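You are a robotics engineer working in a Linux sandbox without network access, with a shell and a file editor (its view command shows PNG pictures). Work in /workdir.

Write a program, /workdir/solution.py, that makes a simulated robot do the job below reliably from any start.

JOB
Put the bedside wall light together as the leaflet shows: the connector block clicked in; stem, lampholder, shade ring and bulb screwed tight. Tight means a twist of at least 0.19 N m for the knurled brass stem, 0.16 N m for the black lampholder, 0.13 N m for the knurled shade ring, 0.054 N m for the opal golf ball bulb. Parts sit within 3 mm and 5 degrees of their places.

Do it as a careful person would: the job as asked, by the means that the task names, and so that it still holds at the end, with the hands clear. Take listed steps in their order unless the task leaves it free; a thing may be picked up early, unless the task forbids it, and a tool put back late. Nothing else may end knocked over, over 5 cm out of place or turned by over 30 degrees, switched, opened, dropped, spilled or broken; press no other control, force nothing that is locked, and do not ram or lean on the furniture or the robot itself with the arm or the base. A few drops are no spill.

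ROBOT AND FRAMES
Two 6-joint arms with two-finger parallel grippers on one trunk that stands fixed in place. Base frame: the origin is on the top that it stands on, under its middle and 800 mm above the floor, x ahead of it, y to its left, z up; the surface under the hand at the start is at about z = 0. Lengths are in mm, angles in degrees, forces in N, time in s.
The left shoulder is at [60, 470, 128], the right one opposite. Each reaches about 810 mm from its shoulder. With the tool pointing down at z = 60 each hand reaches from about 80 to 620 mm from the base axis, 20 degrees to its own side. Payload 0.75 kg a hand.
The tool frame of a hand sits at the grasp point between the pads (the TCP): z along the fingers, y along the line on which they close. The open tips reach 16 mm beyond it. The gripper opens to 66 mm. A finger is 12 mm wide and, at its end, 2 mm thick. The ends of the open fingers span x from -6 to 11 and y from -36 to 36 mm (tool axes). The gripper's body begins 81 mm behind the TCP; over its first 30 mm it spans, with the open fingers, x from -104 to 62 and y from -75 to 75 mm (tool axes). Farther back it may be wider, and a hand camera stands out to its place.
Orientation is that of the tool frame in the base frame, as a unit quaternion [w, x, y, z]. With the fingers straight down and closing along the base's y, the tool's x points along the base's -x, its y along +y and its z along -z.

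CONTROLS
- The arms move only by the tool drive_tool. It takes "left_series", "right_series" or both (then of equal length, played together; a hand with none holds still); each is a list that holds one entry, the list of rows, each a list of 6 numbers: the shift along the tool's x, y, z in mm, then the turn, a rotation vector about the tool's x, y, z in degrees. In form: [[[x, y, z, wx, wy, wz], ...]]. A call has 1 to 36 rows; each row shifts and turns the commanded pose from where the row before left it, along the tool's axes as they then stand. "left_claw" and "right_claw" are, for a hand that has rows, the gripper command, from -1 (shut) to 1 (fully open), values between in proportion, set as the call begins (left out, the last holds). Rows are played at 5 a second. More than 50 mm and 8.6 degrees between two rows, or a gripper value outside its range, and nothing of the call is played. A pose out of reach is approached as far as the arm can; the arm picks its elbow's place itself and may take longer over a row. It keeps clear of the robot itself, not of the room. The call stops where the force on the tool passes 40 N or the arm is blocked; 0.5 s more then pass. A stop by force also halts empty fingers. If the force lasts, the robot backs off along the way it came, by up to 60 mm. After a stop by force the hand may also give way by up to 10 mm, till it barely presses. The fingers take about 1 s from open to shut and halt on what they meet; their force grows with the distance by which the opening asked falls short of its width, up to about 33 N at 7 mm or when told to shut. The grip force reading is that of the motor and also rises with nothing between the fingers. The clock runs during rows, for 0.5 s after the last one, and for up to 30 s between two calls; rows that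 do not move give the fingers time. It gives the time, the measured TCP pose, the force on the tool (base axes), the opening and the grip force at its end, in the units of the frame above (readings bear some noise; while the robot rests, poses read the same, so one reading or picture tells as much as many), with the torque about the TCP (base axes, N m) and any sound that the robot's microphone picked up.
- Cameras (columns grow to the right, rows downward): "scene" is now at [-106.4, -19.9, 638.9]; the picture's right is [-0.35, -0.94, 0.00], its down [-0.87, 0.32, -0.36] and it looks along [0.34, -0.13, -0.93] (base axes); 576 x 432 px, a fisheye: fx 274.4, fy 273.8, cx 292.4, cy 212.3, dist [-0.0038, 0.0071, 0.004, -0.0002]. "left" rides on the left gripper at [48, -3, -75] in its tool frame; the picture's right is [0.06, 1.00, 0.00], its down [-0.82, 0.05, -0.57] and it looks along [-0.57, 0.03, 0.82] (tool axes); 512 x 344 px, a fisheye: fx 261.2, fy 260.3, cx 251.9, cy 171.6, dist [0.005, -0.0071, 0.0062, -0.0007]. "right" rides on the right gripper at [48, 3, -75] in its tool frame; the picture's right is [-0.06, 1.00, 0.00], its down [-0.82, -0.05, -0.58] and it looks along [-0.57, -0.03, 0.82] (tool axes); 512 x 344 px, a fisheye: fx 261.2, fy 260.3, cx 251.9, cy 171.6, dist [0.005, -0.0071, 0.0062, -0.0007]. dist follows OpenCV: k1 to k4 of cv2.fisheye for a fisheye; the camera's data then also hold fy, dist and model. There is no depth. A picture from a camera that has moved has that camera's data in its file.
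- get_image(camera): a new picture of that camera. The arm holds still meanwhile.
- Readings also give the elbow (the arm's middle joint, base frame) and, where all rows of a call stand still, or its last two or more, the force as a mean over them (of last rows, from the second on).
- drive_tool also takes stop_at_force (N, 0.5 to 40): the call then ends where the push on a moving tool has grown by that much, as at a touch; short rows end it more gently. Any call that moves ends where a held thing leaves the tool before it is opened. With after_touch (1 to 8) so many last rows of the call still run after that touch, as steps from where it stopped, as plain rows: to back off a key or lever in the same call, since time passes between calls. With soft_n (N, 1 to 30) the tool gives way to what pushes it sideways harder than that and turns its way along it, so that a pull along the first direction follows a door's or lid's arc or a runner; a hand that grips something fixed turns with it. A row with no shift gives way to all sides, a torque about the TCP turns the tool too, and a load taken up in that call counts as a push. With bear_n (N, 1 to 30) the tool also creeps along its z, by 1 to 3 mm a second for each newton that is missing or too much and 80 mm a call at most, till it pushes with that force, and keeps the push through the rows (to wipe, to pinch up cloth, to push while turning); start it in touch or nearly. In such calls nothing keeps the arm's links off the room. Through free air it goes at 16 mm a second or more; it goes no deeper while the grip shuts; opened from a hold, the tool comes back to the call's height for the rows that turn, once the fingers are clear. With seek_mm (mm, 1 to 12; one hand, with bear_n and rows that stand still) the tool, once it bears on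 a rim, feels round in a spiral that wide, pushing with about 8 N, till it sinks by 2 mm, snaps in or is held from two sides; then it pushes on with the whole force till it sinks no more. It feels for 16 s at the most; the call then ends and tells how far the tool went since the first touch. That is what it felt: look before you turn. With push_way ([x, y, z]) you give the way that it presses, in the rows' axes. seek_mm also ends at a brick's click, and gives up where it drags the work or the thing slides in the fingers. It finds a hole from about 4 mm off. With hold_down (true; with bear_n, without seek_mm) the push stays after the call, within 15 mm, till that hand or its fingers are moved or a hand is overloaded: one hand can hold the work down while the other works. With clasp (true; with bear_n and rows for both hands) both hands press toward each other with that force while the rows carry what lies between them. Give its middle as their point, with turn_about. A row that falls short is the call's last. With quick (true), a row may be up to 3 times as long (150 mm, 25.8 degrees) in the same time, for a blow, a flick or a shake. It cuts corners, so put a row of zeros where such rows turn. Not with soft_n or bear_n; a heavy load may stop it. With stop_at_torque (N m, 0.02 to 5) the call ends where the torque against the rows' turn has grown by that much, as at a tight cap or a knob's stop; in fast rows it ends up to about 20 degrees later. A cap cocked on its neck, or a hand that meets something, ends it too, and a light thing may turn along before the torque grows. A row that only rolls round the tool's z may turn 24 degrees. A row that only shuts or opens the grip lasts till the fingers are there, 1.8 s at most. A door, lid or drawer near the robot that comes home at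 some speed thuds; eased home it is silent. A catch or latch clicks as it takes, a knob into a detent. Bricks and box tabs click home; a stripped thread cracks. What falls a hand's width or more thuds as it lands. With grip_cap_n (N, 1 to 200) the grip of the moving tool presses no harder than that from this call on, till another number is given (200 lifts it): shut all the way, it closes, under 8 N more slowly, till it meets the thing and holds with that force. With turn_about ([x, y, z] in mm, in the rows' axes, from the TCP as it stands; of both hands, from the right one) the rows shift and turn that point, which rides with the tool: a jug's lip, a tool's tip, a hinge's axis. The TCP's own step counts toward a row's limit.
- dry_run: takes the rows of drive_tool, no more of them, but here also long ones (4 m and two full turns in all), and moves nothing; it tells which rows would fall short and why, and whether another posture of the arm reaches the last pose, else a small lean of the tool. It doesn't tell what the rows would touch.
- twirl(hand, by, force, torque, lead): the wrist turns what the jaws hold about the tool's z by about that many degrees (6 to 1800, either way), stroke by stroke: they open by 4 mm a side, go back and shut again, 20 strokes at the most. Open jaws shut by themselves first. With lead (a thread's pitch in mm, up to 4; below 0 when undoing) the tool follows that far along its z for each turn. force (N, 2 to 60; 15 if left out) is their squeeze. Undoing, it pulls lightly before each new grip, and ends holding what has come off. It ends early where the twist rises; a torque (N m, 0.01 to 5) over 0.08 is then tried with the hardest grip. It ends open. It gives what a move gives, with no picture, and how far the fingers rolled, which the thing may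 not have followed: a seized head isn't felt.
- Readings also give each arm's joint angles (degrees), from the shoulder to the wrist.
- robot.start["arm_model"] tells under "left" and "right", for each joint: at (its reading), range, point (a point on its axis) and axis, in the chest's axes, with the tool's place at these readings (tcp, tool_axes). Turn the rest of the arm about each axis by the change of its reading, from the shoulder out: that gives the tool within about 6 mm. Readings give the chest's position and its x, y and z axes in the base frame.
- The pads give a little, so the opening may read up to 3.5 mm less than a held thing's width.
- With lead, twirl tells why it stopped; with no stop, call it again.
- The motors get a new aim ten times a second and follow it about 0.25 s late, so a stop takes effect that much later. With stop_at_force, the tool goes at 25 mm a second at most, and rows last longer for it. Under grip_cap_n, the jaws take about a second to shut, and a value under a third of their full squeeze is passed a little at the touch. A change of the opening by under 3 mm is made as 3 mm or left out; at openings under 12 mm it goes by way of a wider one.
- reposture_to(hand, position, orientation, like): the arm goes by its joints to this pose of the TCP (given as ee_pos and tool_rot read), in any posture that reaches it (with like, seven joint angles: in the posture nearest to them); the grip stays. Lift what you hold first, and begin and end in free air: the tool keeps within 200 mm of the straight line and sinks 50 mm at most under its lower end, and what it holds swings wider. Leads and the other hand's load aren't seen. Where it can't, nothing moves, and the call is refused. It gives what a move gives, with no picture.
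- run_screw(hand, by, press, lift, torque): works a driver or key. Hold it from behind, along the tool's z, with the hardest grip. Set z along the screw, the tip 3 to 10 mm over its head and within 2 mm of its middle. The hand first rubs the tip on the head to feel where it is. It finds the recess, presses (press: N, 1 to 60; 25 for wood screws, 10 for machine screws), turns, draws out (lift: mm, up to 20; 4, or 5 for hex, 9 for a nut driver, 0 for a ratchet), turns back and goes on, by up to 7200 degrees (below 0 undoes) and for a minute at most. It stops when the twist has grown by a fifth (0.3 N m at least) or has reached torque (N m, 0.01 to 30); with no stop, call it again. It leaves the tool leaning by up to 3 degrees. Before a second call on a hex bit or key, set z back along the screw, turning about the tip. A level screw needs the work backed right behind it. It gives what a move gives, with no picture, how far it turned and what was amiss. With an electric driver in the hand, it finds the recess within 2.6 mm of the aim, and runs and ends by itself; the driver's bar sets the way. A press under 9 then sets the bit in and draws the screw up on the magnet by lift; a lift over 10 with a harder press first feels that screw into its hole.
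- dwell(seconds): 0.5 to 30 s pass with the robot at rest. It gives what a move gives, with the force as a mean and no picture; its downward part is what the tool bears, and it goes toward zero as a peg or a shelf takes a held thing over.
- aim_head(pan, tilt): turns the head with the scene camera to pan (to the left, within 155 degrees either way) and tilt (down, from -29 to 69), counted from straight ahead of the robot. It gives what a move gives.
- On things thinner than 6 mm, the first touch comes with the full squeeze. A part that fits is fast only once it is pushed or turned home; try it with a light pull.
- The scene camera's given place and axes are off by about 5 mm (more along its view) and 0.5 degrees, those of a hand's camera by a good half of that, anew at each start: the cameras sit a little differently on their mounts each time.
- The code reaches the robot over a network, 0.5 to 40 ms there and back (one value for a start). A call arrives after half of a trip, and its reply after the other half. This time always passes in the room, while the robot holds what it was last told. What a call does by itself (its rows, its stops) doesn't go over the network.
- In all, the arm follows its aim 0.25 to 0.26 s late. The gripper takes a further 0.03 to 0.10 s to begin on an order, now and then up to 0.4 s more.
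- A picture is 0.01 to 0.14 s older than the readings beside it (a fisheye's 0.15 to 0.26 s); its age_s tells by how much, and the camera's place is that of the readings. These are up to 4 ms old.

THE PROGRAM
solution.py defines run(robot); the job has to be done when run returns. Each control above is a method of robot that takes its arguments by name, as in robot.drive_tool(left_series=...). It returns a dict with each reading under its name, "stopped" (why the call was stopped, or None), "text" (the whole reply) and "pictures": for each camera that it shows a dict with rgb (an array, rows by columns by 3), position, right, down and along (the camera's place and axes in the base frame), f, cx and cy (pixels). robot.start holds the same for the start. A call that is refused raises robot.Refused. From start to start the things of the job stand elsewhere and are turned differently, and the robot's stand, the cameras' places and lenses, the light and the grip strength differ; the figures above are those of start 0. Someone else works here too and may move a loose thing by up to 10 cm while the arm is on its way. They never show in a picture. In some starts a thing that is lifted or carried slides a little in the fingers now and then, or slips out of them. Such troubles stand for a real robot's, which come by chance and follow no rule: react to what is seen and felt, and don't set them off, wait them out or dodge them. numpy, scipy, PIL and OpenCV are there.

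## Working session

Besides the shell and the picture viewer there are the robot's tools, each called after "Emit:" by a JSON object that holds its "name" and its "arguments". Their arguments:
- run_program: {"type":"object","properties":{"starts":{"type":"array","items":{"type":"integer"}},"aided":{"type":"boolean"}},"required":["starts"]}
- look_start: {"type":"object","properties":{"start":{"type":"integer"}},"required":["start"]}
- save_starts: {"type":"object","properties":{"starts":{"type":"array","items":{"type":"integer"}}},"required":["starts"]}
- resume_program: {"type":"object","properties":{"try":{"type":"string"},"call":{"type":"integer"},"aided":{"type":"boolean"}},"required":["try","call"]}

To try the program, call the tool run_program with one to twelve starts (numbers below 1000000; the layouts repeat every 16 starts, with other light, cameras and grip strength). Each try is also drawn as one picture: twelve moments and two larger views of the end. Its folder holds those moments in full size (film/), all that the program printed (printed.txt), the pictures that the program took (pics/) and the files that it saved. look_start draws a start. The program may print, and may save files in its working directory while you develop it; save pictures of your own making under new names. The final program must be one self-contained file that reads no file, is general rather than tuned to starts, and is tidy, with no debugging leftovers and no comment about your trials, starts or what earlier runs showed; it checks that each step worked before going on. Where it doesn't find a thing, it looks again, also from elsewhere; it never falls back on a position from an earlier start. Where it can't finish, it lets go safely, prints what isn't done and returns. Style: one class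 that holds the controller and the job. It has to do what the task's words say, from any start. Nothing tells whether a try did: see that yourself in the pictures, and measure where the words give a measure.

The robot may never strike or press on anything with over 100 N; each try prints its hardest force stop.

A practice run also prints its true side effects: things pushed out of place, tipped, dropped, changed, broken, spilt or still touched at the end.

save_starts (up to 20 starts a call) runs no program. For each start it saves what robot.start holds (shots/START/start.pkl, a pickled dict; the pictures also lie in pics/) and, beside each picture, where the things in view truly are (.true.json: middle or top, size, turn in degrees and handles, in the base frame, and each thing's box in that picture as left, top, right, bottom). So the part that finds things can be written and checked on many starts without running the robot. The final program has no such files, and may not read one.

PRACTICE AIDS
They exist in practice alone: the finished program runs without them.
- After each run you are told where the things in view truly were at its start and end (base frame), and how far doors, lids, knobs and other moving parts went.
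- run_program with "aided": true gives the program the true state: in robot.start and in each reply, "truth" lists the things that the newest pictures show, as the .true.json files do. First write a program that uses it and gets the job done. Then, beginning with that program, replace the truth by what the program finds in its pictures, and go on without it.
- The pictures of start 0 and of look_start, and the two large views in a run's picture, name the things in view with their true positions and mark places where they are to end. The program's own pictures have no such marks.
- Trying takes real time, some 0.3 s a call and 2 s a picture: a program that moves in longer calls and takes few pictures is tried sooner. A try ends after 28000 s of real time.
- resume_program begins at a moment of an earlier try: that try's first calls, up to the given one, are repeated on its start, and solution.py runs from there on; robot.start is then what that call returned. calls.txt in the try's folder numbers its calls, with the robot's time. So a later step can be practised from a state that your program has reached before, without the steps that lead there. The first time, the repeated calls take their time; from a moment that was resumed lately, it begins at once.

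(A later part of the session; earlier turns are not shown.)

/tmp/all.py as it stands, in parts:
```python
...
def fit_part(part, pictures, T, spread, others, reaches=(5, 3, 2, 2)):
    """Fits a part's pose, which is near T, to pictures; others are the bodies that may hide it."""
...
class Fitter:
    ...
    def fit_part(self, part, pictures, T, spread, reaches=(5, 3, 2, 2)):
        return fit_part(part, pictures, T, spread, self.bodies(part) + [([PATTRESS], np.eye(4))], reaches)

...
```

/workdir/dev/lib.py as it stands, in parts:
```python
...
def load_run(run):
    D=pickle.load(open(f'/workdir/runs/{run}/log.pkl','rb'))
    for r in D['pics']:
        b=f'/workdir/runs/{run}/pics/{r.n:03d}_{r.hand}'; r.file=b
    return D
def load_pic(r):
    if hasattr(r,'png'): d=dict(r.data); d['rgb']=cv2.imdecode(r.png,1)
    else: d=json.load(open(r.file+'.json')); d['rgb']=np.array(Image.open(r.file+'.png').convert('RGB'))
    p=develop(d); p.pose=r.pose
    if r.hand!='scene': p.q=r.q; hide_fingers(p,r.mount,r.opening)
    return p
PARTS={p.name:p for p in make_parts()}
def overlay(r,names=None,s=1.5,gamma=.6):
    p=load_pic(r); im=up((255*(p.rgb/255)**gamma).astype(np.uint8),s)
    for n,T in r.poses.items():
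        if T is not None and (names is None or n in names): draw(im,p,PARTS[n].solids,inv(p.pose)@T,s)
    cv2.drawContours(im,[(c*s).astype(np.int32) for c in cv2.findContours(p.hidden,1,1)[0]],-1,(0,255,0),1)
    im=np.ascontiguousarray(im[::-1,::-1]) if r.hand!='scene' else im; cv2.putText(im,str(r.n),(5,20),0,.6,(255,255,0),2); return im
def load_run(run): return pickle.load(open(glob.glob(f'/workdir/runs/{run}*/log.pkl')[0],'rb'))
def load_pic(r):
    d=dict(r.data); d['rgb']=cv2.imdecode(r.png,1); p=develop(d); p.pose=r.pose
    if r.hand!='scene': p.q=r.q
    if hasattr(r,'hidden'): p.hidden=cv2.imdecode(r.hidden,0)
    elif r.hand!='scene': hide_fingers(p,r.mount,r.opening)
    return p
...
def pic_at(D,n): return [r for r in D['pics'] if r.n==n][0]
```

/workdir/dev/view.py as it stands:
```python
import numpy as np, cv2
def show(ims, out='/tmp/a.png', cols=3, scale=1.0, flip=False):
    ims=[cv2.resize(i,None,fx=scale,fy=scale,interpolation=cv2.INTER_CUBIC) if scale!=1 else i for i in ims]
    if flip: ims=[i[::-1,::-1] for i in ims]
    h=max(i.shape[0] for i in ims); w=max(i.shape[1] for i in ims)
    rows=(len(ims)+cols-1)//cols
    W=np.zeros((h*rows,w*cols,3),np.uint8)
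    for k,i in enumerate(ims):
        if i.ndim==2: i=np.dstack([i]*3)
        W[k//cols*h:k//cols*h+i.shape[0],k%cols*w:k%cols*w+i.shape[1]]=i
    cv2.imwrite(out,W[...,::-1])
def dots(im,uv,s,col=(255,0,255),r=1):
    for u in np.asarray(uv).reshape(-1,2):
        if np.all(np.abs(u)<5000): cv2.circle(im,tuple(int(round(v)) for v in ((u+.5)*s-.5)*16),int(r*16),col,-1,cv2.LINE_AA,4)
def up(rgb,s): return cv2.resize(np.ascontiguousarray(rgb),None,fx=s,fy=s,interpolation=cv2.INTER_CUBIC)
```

```bash
cd /workdir; ls runs; sed -n '1,/XX check_seat/p' runs/013_start0/log.txt | grep -v '^   *[a-z ]*: mine' | cut -c1-215
```

```text
002_start3
003_start0
004_start0
004_start6
005_start16
006_start0
007_start0
007_start4
008_start0
009_start0
010_start0
011_start0
012_start0
013_start0
 139  244 > find_bench
 139  244 < find_bench  <[266.7 -14.5   0.0] t0.0 h0> 
 139  244 - survey  
 139  244 > learn_arms
 139  244 < learn_arms  
   left 2 [-0.2 -0.3 -0.3  1.5 -0.7 -5.6  2.2 -0.9 -2.1 -0.2 -0.1 -0.0  3.5 -1.2 -0.3 -0.2  0.4  0.6  0.1 -0.3] 
   right 0 [-0.1 -0.0 -0.0 -0.7  0.6  2.4  3.4 -1.5 -1.0  0.0  0.1  0.0  6.6 -2.7  0.1  0.0  0.0  0.6  0.1  0.1] clip 34.2 
 139  244 > fit connector block
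 139  244 < fit  
 139  244 > fit brass cover
 139  244 < fit  
 139  244 > fit stem
 139  244  == MARK stem
 139  244  > find stem
 140  249    - park  
 141  249   - survey  
 141  249   > locate stem [-121.2   10.0   39.5]
 143  256    . snap right [-128.3  -33.2  189.0] SIGHT sd [3.3 2.1] [ 6.4 -2.5] True
 145  263    . snap right [-65.9  28.3 169.2]  sd [3.3 2.1] [ 6.4 -2.5] True
 145  263   < locate True stem: mine [-105.7   10.1   23.5] t88.9 ERR [ 1.3 -0.9 -1.5] t90 y-88 
 145  263  < find  cpu 4
 145  263  - choose_move move(left tilt 60 w 24 final False <[-133.2   11.6   22.9] t88.9 h-3> -> <[-105.0  100.0   12.0] t0.0 h-150>) 
 145  263  > pick stem move(left tilt 60 w 24 final False <[-133.2   11.6   22.9] t88.9 h-3> -> <[-105.0  100.0   12.0] t0.0 h-150>)
 146  271   - park  
 148  277    . snap left [-85.6   7.9 163.0] SIGHT sd [3.4 1.7] [ 3.4 -1.3] True
 148  277   - confirm (<[-134.3   11.9   22.6] t89.0 h-3>,1.3) [l [-78.5   8.0  73.2] t29 r-65 o66.0 F[-2.1  6.3  0.8] tw-0.00] stem: mine [-106.9   10.4   23.0] t89.0 ERR [ 0.1 -0.6 -2.0] t90 y-88 
 151  279    . snap left [-99.1   8.8 141.0]  sd [3.4 1.7] [ 3.4 -1.3] True
 151  279   - confirm (<[-133.7   11.7   23.8] t89.7 h-3>,1.1) [l [-92.2   9.4  51.3] t29 r-64 o66.0 F[-0.1 -0.3 -2.6] tw0.00] stem: mine [-106.3   10.3   23.9] t89.7 ERR [ 0.7 -0.7 -1.1] t90 y-88 
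 154  286   - shut  [l [-103.2   10.1   32.4] t30 r-63 o24.2 F[ 3.3 -3.7  6.4] tw0.03] 
 156  288    . snap left [-109.0    7.8  148.8]  sd [3.4 1.7] [ 3.4 -1.3] True
 156  288   - measure_held fit(0.76 of 59 x[ 0.2 -0.1  0.1  0.3 -0.3 -0.4]) stem: mine [-106.7    9.3   50.3] t89.7 ERR [ 0.3  0.3 -0.7] t90 y-88 grip <[22.5 -0.4 22.8] t120.1 h179> 
 156  288  < pick  
 156  288  > put_down left <[-105.0  100.0   12.0] t0.0 h-150>
 159  297     . snap left [-20.6 150.3  67.7] SIGHT sd [3.4 1.6] [ 3.6 -2.0] True
 159  297    - measure_held fit(0.77 of 59 x[ 0.1 -0.0  0.1 -0.2 -0.9  0.3]) stem: mine [-105.9  100.7   69.7] t1.0 ERR [-0.9 -0.3  0.7] t1 y32 grip <[22.4 -0.2 23.3] t120.9 h180> 
 159  297   - carry  [l [-98.4 104.9  73.3] t60 r128 foot [-106.0  100.3   42.2] t1.0 o24.2 F[-0.5 -0.5  2.0] tw-0.02] 
 160  299   - hover  [l [-98.5 103.2  49.9] t59 r131 foot [-105.8   99.0   18.7] t0.4 o24.2 F[ 2.3 -0.6  2.4] tw0.00] 
 161  301   - lower <[-105.2  100.2   12.5] t0.2 h-150> [l [-97.8 104.5  43.7] t59 r132 foot [-105.2  100.2   12.5] t0.2 o24.2 F[-0.6  2.3  6.8] tw0.01] 
 163  303   - release  [l [-97.3 104.6  43.6] t59 r132 o40.3 F[ 1.0 -1.2  3.1] tw0.01] 
 165  307   - withdraw  [l [-62.7 123.7  67.5] t59 r129 o66.0 F[ 0.6 -1.5 -3.5] tw-0.02] 
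 165  307  < put_down  [l [-62.7 123.7  67.5] t59 r129 o66.0 F[ 0.6 -1.5 -3.5] tw-0.02] 
 165  307  == MARK stem
 165  307  > find stem
 165  307   > locate stem [-105.2  100.2   39.5]
 167  311    . snap left [-66.5  79.1 189.3]  sd [3.4 1.6] [ 3.6 -2.0] True
 169  314    . snap left [-85.0 193.7 162.1] SIGHT sd [3.4 1.6] [ 3.2 -1.8] True
 169  314   < locate True stem: mine [-103.5  100.6   40.0] t0.0 ERR [ 0.5 -0.4  0.0] t0 y32 
 169  314  < find  
 169  314  - choose_move move(left tilt 0 w 24 final True <[-103.5  100.6   12.5] t0.0 h-75> -> <[ 0.0  0.0 56.0] t0.0 h-75>) 
 169  314  > track_lamp left
 169  314  < track_lamp  
 169  314  > pick stem move(left tilt 0 w 24 final True <[-103.5  100.6   12.5] t0.0 h-75> -> <[ 0.0  0.0 56.0] t0.0 h-75>)
 171  318    . snap left [-117.3  148.4  167.0] SIGHT sd [3.4 1.6] [ 3.2 -1.9] True
 171  318   - confirm (<[-103.7  100.1   12.5] t0.1 h-75>,0.6) [l [-103.9  100.3   92.1] t1 r-6 o66.0 F[-1.7  6.9 -0.3] tw-0.01] stem: mine [-103.7  100.0   40.0] t0.1 ERR [ 0.3 -1.0  0.0] t0 y32 
 173  320    . snap left [-117.0  147.1  146.3] SIGHT sd [3.4 1.6] [ 3.5 -2.2] True
 173  320   - confirm (<[-103.1  100.4   12.6] t0.5 h-75>,0.6) [l [-103.1   99.7   70.6] t0 r-6 o66.0 F[0.2 2.5 1.4] tw-0.01] stem: mine [-103.3  100.4   40.1] t0.5 ERR [ 0.7 -0.6  0.1] t0 y32 
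 177  327   - shut  [l [-103.4  100.3   46.2] t0 r-6 o23.6 F[-0.6  0.1  7.1] tw0.01] 
 179  329    . snap left [-116.6  148.0  149.1]  sd [3.4 1.6] [ 3.5 -2.2] True
 179  329   - measure_held fit(0.87 of 31 x[ 0.1 -0.0 -0.0  0.3  0.3 -0.0]) stem: mine [-103.4  100.5   67.5] t0.4 ERR [ 0.6 -0.5  0.5] t0 y31 grip <[ 0.3  0.1 33.7] t179.7 h180> 
 179  329  < pick  
 179  329  > install stem move(left tilt 0 w 24 final True <[-103.5  100.6   12.5] t0.0 h-75> -> <[ 0.0  0.0 56.0] t0.0 h-75>)
 179  329   > insert left stem <[ 0.0  0.0 56.0] t0.0 h92>
 182  339      . snap left [  3.3 -48.5 192.1] SIGHT sd [3.4 1.6] [ 3.5 -2.2] True
 182  339     - measure_held fit(0.71 of 31 x[-0.2 -0.1  0.1  0.4 -0.3 -0.0]) stem: mine [  1.6   1.0 110.7] t0.4 ERR [ 0.6 -0.0 -0.3] t0 y-161 grip <[ 0.0 -0.2 33.8] t179.7 h180> 
 182  339    - carry  [l [  1.5   1.0 116.9] t0 r-165 foot [ 1.8  1.0 83.2] t0.4 o23.6 F[-3.7  8.8 -1.0] tw-0.01] 
 190  347    - hover  [l [ -0.3  -0.1 103.7] t0 r-165 foot [-0.3 -0.2 69.9] t0.1 o23.6 F[-1.1  0.6  0.3] tw-0.00] 
 191  349    - lower <[ 0.8  0.5 62.9] t0.1 h92> [l [ 0.8  0.4 96.7] t0 r-164 foot [ 0.8  0.5 62.9] t0.1 o23.6 F[-1.3  2.9  0.7] tw0.01] 
 191  349   < insert <[ 0.8  0.5 56.0] t0.0 h92> [l [ 0.8  0.4 96.7] t0 r-164 foot [ 0.8  0.5 62.9] t0.1 o23.6 F[-1.3  2.9  0.7] tw0.01] 
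 192  351   - shut  [l [ 1.0  0.4 95.8] t0 r-165 foot [ 1.1  0.5 62.1] t0.2 o23.9 F[-2.5  2.8  4.0] tw0.04] 
 192  351   > screw left stem
 194  362    - stroke True [l [ 0.3  0.2 94.3] t0 r165 o23.9 F[-1.9  4.0  4.5] tw0.03] 
 196  364    - release  [l [ 0.5 -0.1 94.7] t0 r165 o36.9 F[-3.9  9.0 -1.2] tw-0.01] 
 199  374     . snap left [  1.7 -50.8 170.9] SIGHT sd [3.4 1.8] [ 4.1 -3.4] True
 202  379     - shut  [l [-0.3  0.2 94.5] t0 r-164 o24.2 F[ 3.6 -7.7  0.0] tw0.03] 
 202  379    - regrip  [l [-0.3  0.2 94.5] t0 r-164 o24.2 F[ 3.6 -7.7  0.0] tw0.03] stem: mine [ 0.0  0.0 87.9] t0.0 ERR [ 0.0  0.0 -0.1] t0 y-131 
 204  390    - stroke True [l [-0.4  0.1 93.7] t0 r165 o24.2 F[ 2.0 -3.1 -0.1] tw0.02] 
 206  392    - release  [l [-0.5  0.2 94.2] t0 r165 o36.0 F[ 1.7 -3.5 -2.3] tw-0.02] 
 209  402     . snap left [  3.8 -53.4 171.5] SIGHT sd [3.4 1.9] [ 4.4 -6.1] True
 214  409     - shut  [l [ 0.5  0.1 93.2] t0 r-165 o23.9 F[-3.1  6.0 -0.1] tw-0.02] 
 214  409    - regrip  [l [ 0.5  0.1 93.2] t0 r-165 o23.9 F[-3.1  6.0 -0.1] tw-0.02] stem: mine [ 0.0  0.0 86.5] t0.0 ERR [ 0.0  0.0 -0.5] t0 y-99 
 216  420    - stroke True [l [ 0.4 -1.8 94.8] t1 r165 o24.2 F[  5.0 -16.2   0.7] tw0.06] 
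 218  423    - release  [l [ 0.5  0.1 95.3] t1 r164 o36.3 F[ 0.0 -2.6 -1.7] tw0.01] 
 221  433     . snap left [  4.6 -51.0 169.3] SIGHT sd [3.4 2.4] [ 5.2 -6.1] False
 225  439     - shut  [l [ 0.4  0.4 91.3] t0 r-165 o23.9 F[  3.5 -10.5   0.5] tw-0.04] 
 225  439    - regrip  [l [ 0.4  0.4 91.3] t0 r-165 o23.9 F[  3.5 -10.5   0.5] tw-0.04] stem: mine [ 0.0  0.0 83.9] t0.0 ERR [ 0.0  0.0 -1.1] t0 y-57 
 227  451    - stroke True [l [-0.6  0.4 90.3] t0 r165 o23.9 F[ 1.7 -8.5 -0.7] tw0.06] 
 229  454    - release  [l [-0.4  0.8 90.7] t0 r165 o36.0 F[ 0.1 -1.5 -3.0] tw0.01] 
 232  464     . snap left [  3.0 -50.2 167.0] SIGHT sd [3.4 2.4] [ 5.3 -6.1] False
 237  470     - shut  [l [ 0.3 -0.2 90.8] t0 r-165 o24.2 F[-2.5  6.9  0.2] tw-0.02] 
 237  470    - regrip  [l [ 0.3 -0.2 90.8] t0 r-165 o24.2 F[-2.5  6.9  0.2] tw-0.02] stem: mine [ 0.0  0.0 83.5] t0.0 ERR [ 0.0  0.0 -0.5] t0 y-23 
 238  470     !! stopped in row 22 (left hand): the torque grew by the amount asked; the commanded pose is now the measured one | None
 238  478    - stroke False [l [-0.1 -0.6 89.1] t0 r-10 o24.2 F[ 1.9 -3.7  1.8] tw-0.16] 
 239  480     - shut  [l [-0.1 -0.5 89.0] t0 r-10 o23.6 F[ 1.7 -5.3  2.1] tw-0.04] 
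 243  484    - tighten True [l [-0.1 -0.6 89.1] t0 r-8 o23.6 F[ 2.5 -5.5  4.2] tw0.35] 
 245  487    - release  [l [-0.2 -0.0 89.7] t0 r-8 o36.6 F[-2.2  5.3 -2.4] tw-0.04] 
 247  490    - withdraw  [l [ -0.9  -1.9 144.4] t1 r-9 o65.7 F[ 1.3 -4.9 -2.8] tw-0.01] 
 247  490   < screw  [l [ -0.9  -1.9 144.4] t1 r-9 o65.7 F[ 1.3 -4.9 -2.8] tw-0.01] 
 247  490  < install True 
 247  490  > check_seat stem
 249  492   . snap left [-43.3  90.0 218.8] SIGHT sd [3.4 1.8] [ 5.3 -5.4] True
 251  498   . snap left [-23.3   6.9 248.9] SIGHT sd [3.4 1.6] [ 5.4 -5.0] True
 251  498  XX check_seat it is not on the lamp
```

```bash
cd /workdir; cat > /tmp/t.py <<'E'
exec(open('/workdir/dev/lib.py').read())
D=load_run('013'); ims=[]
for n in (199,221,249,251):
    r=pic_at(D,n); p=load_pic(r); r.poses['stem']=PARTS['stem'].seat if n>240 else r.poses['stem']; ims.append(overlay(r,['stem','brass cover'],1.5,.7))
    print(n,fit_part(PARTS['stem'],[p],r.poses['stem'],(2,2,3,4,4,4),[(PARTS['brass cover'].solids,r.poses['brass cover'])]))
show(ims,cols=2)
E
python3 /tmp/t.py | grep -E 'support|^[0-9]' | cut -c1-200
```

```text
199 namespace(x=array([-0.24,  1.01, -3.46, -1.68,  0.36, -0.  ]), evidence=array([[166.91,   5.84,  -0.  ,   2.78,   9.29,  -0.15],
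       [ -0.15,   0.06,   0.03,   0.  ,  -0.23,   0.  ]]), support=np.float64(43.99826544659673), count=80, share=np.float64(0.5499783180824591), pose=array([[ 1.  , -0.  ,  0.01, -0.42],
221 namespace(x=array([-0.71,  2.26, -4.16,  1.42,  0.7 , -0.  ]), evidence=array([[151.86,  21.06,   4.54,  -0.2 ,   9.96,   0.09],
       [  0.09,   0.05,   0.05,  -0.03,   0.13,   0.  ]]), support=np.float64(35.917283876648206), count=61, share=np.float64(0.5888079324040689), pose=array([[ 1.  ,  0.  ,  0.01, -1.04],
249 namespace(x=array([-0.03, -1.59,  0.47,  1.66, -1.45,  0.02]), evidence=array([[45.34,  9.23,  8.78,  0.92, -5.  , -0.01],
       [-0.01,  0.05, -0.02,  0.02,  0.01,  0.  ]]), support=np.float64(36.35101296442316), count=79, share=np.float64(0.46013940461295144), pose=array([[ 1.  , -0.  , -0.03,  0.66],
251 namespace(x=array([-0.14, -0.66, -1.58, -1.37, -2.87, -0.01]), evidence=array([[32.88, 14.04,  3.35, -1.34,  2.94,  0.  ],
       [ 0.  ,  0.  ,  0.  ,  0.  ,  0.  ,  0.  ]]), support=np.float64(29.80919859356102), count=63, share=np.float64(0.47316188243747653), pose=array([[ 1.  ,  0.  , -0.05,  1.24],
```

View /tmp/a.png

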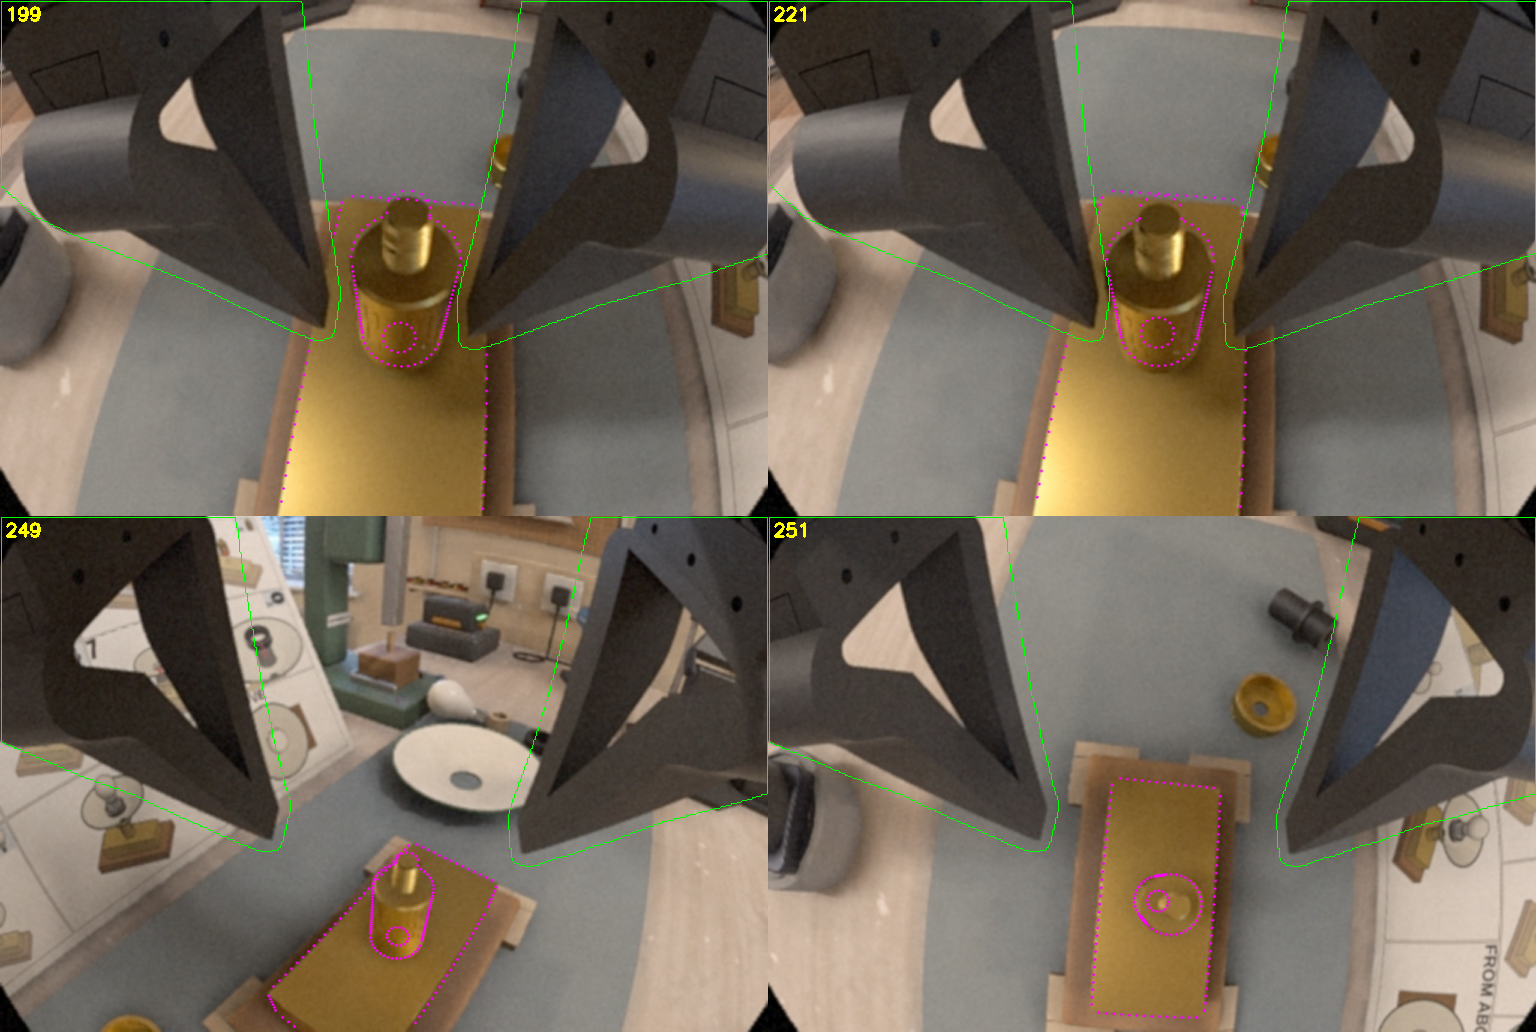

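```bash
cd /workdir; cat > /tmp/t.py <<'E'
exec(open('/workdir/dev/lib.py').read())
D=load_run('013')
for n in range(236,246):
    name,k,r=D['calls'][n-D['base']-1]
    rows=np.array(k['left_series'][0]); print(n,len(rows),rows.sum(0),{a:b for a,b in k.items() if a!='left_series'},r['time'],r['left_joint angles'][-1],r['left_moment'],r['left_grasp_force'])
print(D['calls'][238-D['base']-1][2]['text'][:900])
E
python3 /tmp/t.py; grep -n -i -E 'stroke|tight' runs/009_start0/log.txt | cut -c1-200 | head -40
```

```text
236 2 [ 2.5   1.67 -4.5  -0.29  0.4  -0.07] {} 467.3 165.0 [-0.15, -0.01, 0.02] 0.0
237 8 [0. 0. 0. 0. 0. 0.] {'left_claw': -1.0, 'grip_cap_n': 15} 470.3 165.3 [-0.14, -0.25, -0.03] 12.1
238 36 [  0.29   3.13   3.73  -0.17  -0.22 265.23] {'stop_at_torque': 0.11399999999999999} 477.6 10.2 [0.14, 0.07, -0.15] 12.2
239 8 [0. 0. 0. 0. 0. 0.] {'left_claw': -1.0, 'grip_cap_n': 200} 479.7 10.3 [0.26, 0.0, -0.03] 31.1
240 3 [ 0.   0.   0.  -0.   0.   2.5] {} 480.8 9.3 [0.27, 0.0, 0.27] 31.8
241 3 [ 0.    0.    0.    0.   -0.    0.56] {} 481.9 8.7 [0.26, -0.03, 0.27] 31.6
242 3 [ 0.    0.    0.   -0.    0.    0.54] {} 483.0 8.3 [0.26, -0.06, 0.25] 31.6
243 3 [ 0.    0.    0.   -0.   -0.    0.72] {} 484.1 7.9 [0.25, -0.01, 0.36] 31.6
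244 2 [-0.19  0.05 -2.26  0.03 -0.26 -1.83] {} 485.1 8.0 [-0.29, -0.16, -0.07] 31.9
245 4 [0. 0. 0. 0. 0. 0.] {'left_claw': 0.10606060606060597, 'grip_cap_n': 200} 486.6 8.2 [-0.16, -0.12, -0.05] 0.1
time: 477.6
left_ee_pos: [261.9, -5.0, 85.1]
left_tool_rot: [0.002, 0.483, 0.876, 0.019]
left_wrist_force: [1.9, -3.7, 1.8]
left_moment: [0.14, 0.07, -0.15]
left_opening: 24.2
left_grasp_force: 12.2
left_joint angles: [67.7, 36.0, 0.0, 63.9, -1.9, 81.4, 10.2]
left_elbow: [144.8, 261.9, 336.0]
right_ee_pos: [1.2, -281.9, 236.0]
right_tool_rot: [-0.002, 0.804, -0.595, -0.003]
right_wrist_force: [-0.6, 0.1, 0.2]
right_moment: [0.03, 0.02, 0.0]
right_opening: 66.0
right_grasp_force: 0.0
right_joint angles: [107.3, -31.0, 0.0, 117.2, 0.0, 93.4, 0.3]
right_elbow: [90.9, -568.9, 416.0]
left joints allow a turn about the tool's z of: [180.0, -160.0]
chest position: [-0.0, -0.1, 128.1]
chest axes: [[1.0, 0.0, 0.0], [0.0, 1.0, 0.0], [0.0, 0.0, 1.0]]
head pan, tilt: [0.0, 60.0]
stopped in row 22 (left hand): the torque grew by the amount asked; the commanded pose is now the measured one
45:243 stroke  330 l [  1.75  -3.61 118.71] part [-0.99 -2.67 86.26] tilt 3.5 o 8.7 g 18 F [ 1.  -2.6  5.3] Mz 0.03 stops so far: 3, the hardest at 49 N
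47:274 stroke  329 l [ 1.45 -3.29 90.08] part [-1.98 -0.77 57.79] tilt 6.3 o 24.2 g 13 F [ 2.2 -5.5  8.9] Mz 0.06 stops so far: 3, the hardest at 49 N
49:300 stroke  330 l [ 1.86 -3.11 92.67] part [-1.5  -0.94 60.34] tilt 5.7 o 23.9 g 13 F [-2.6  5.7  0.2] Mz 0.03 stops so far: 3, the hardest at 49 N
51:325 stroke  330 l [ 1.88 -3.65 87.84] part [-1.36 -1.05 55.53] tilt 6.2 o 24.2 g 12 F [-2.9  6.1  0.2] Mz 0.05 stops so far: 3, the hardest at 49 N
53:346 stroke  144 l [ 0.57 -2.71 90.23] part [ 3.83 -4.65 57.88] tilt 5.5 o 24.2 g 16 F [-2.5  5.1 -0.3] Mz -0.17 stops so far: 3, the hardest at 49 N stopped in row 21 (left hand): the torque grew b
54:349    tight -0.04 1.39 -0.1 
55:351    tight 0.36 2.00 -0.24 
56:352    tight 1.29 2.06 -0.21 
57:353    tight 2.25 2.10 -0.21 
58:355    tight 3.08 2.27 -0.3 
59:356    tight 3.65 2.70 -0.32 
91:506 stroke  330 l [  0.48   2.56 154.91] part [  0.71  -0.29 111.42] tilt 2.0 o 26.4 g 17 F [ 3.7 -8.7  1.2] Mz 0.03 stops so far: 3, the hardest at 49 N
93:535 stroke  330 l [  0.34   8.44 147.93] part [  0.61   6.65 104.4 ] tilt 0.6 o 0.0 g 26 F [-0.1  0.4 -2.6] Mz 0.02 stops so far: 3, the hardest at 49 N
95:564 stroke  329 l [113.69 167.28  49.35] part [114.46 165.9    5.8 ] tilt 0.5 o 2.2 g 18 F [-1.2 -0.2  5.2] Mz 0.06 stops so far: 3, the hardest at 49 N
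97:594 stroke  330 l [105.18 185.21  47.75] part [106.03 183.62   4.21] tilt 0.7 o 0.0 g 26 F [-0.6 -0.3  2.2] Mz -0.01 stops so far: 3, the hardest at 49 N
99:621 stroke  330 l [ 55.21 173.39  48.73] part [ 55.66 171.54   5.2 ] tilt 1.0 o 0.0 g 20 F [ 0.5 -0.2  2.2] Mz 0.0 stops so far: 3, the hardest at 49 N
101:650 stroke  330 l [ 42.58 132.68  45.75] part [ 42.94 131.13   2.2 ] tilt 0.6 o 0.0 g 12 F [-0.4  0.3  1. ] Mz 0.02 stops so far: 3, the hardest at 49 N
103:682 stroke  330 l [ 78.23 111.74  43.87] part [ 78.45 110.49   0.31] tilt 0.7 o 0.0 g 0 F [-1.3  0.5 -0.7] Mz 0.0 stops so far: 3, the hardest at 49 N
105:710 stroke  330 l [114.3  144.55  50.37] part [115.47 142.57   6.86] tilt 1.2 o 0.0 g 20 F [-2.5  3.7  0.9] Mz 0.01 stops so far: 3, the hardest at 49 N
107:738 stroke  330 l [110.54 182.28  47.83] part [111.33 180.97   4.29] tilt 0.4 o 0.0 g 0 F [-2.9  3.3  0.9] Mz 0.04 stops so far: 3, the hardest at 49 N
109:765 stroke  330 l [ 68.56 197.05  48.13] part [ 69.2  195.41   4.59] tilt 0.8 o 0.0 g 20 F [ 0.  -1.   2.4] Mz 0.02 stops so far: 3, the hardest at 49 N
111:794 stroke  330 l [ 50.66 155.17  45.56] part [ 51.38 153.6    2.02] tilt 0.5 o 0.0 g 0 F [-0.6  0.9  1.2] Mz 0.01 stops so far: 3, the hardest at 49 N
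113:823 stroke  330 l [ 62.63 110.91  47.  ] part [ 62.91 109.39   3.45] tilt 0.7 o 0.0 g 26 F [-0.8  0.3  0.6] Mz -0.01 stops so far: 3, the hardest at 49 N
115:851 stroke  330 l [106.38 104.44  44.53] part [107.  102.7   1. ] tilt 0.8 o 0.0 g 0 F [-2.1  3.5  0.8] Mz 0.05 stops so far: 3, the hardest at 49 N
117:879 stroke  330 l [122.   149.59  49.93] part [122.93 147.92   6.4 ] tilt 0.8 o 0.0 g 20 F [-0.8 -0.3  1.6] Mz 0.01 stops so far: 3, the hardest at 49 N
118:882    tight 1.01 0.32 -0.02 
119:884    tight 2.05 0.27 0.02 
120:885    tight 2.89 0.43 -0.01 
121:886    tight 4.22 0.10 -0.02 
122:888    tight 5.08 0.24 -0.04 
123:889    tight 6.11 0.22 -0.02 
124:890    tight 6.93 0.40 -0.02 
125:891    tight 7.02 1.31 -0.13 
126:893    tight 7.00 2.33 -0.24 
127:894    tight 6.98 3.35 -0.33 
```

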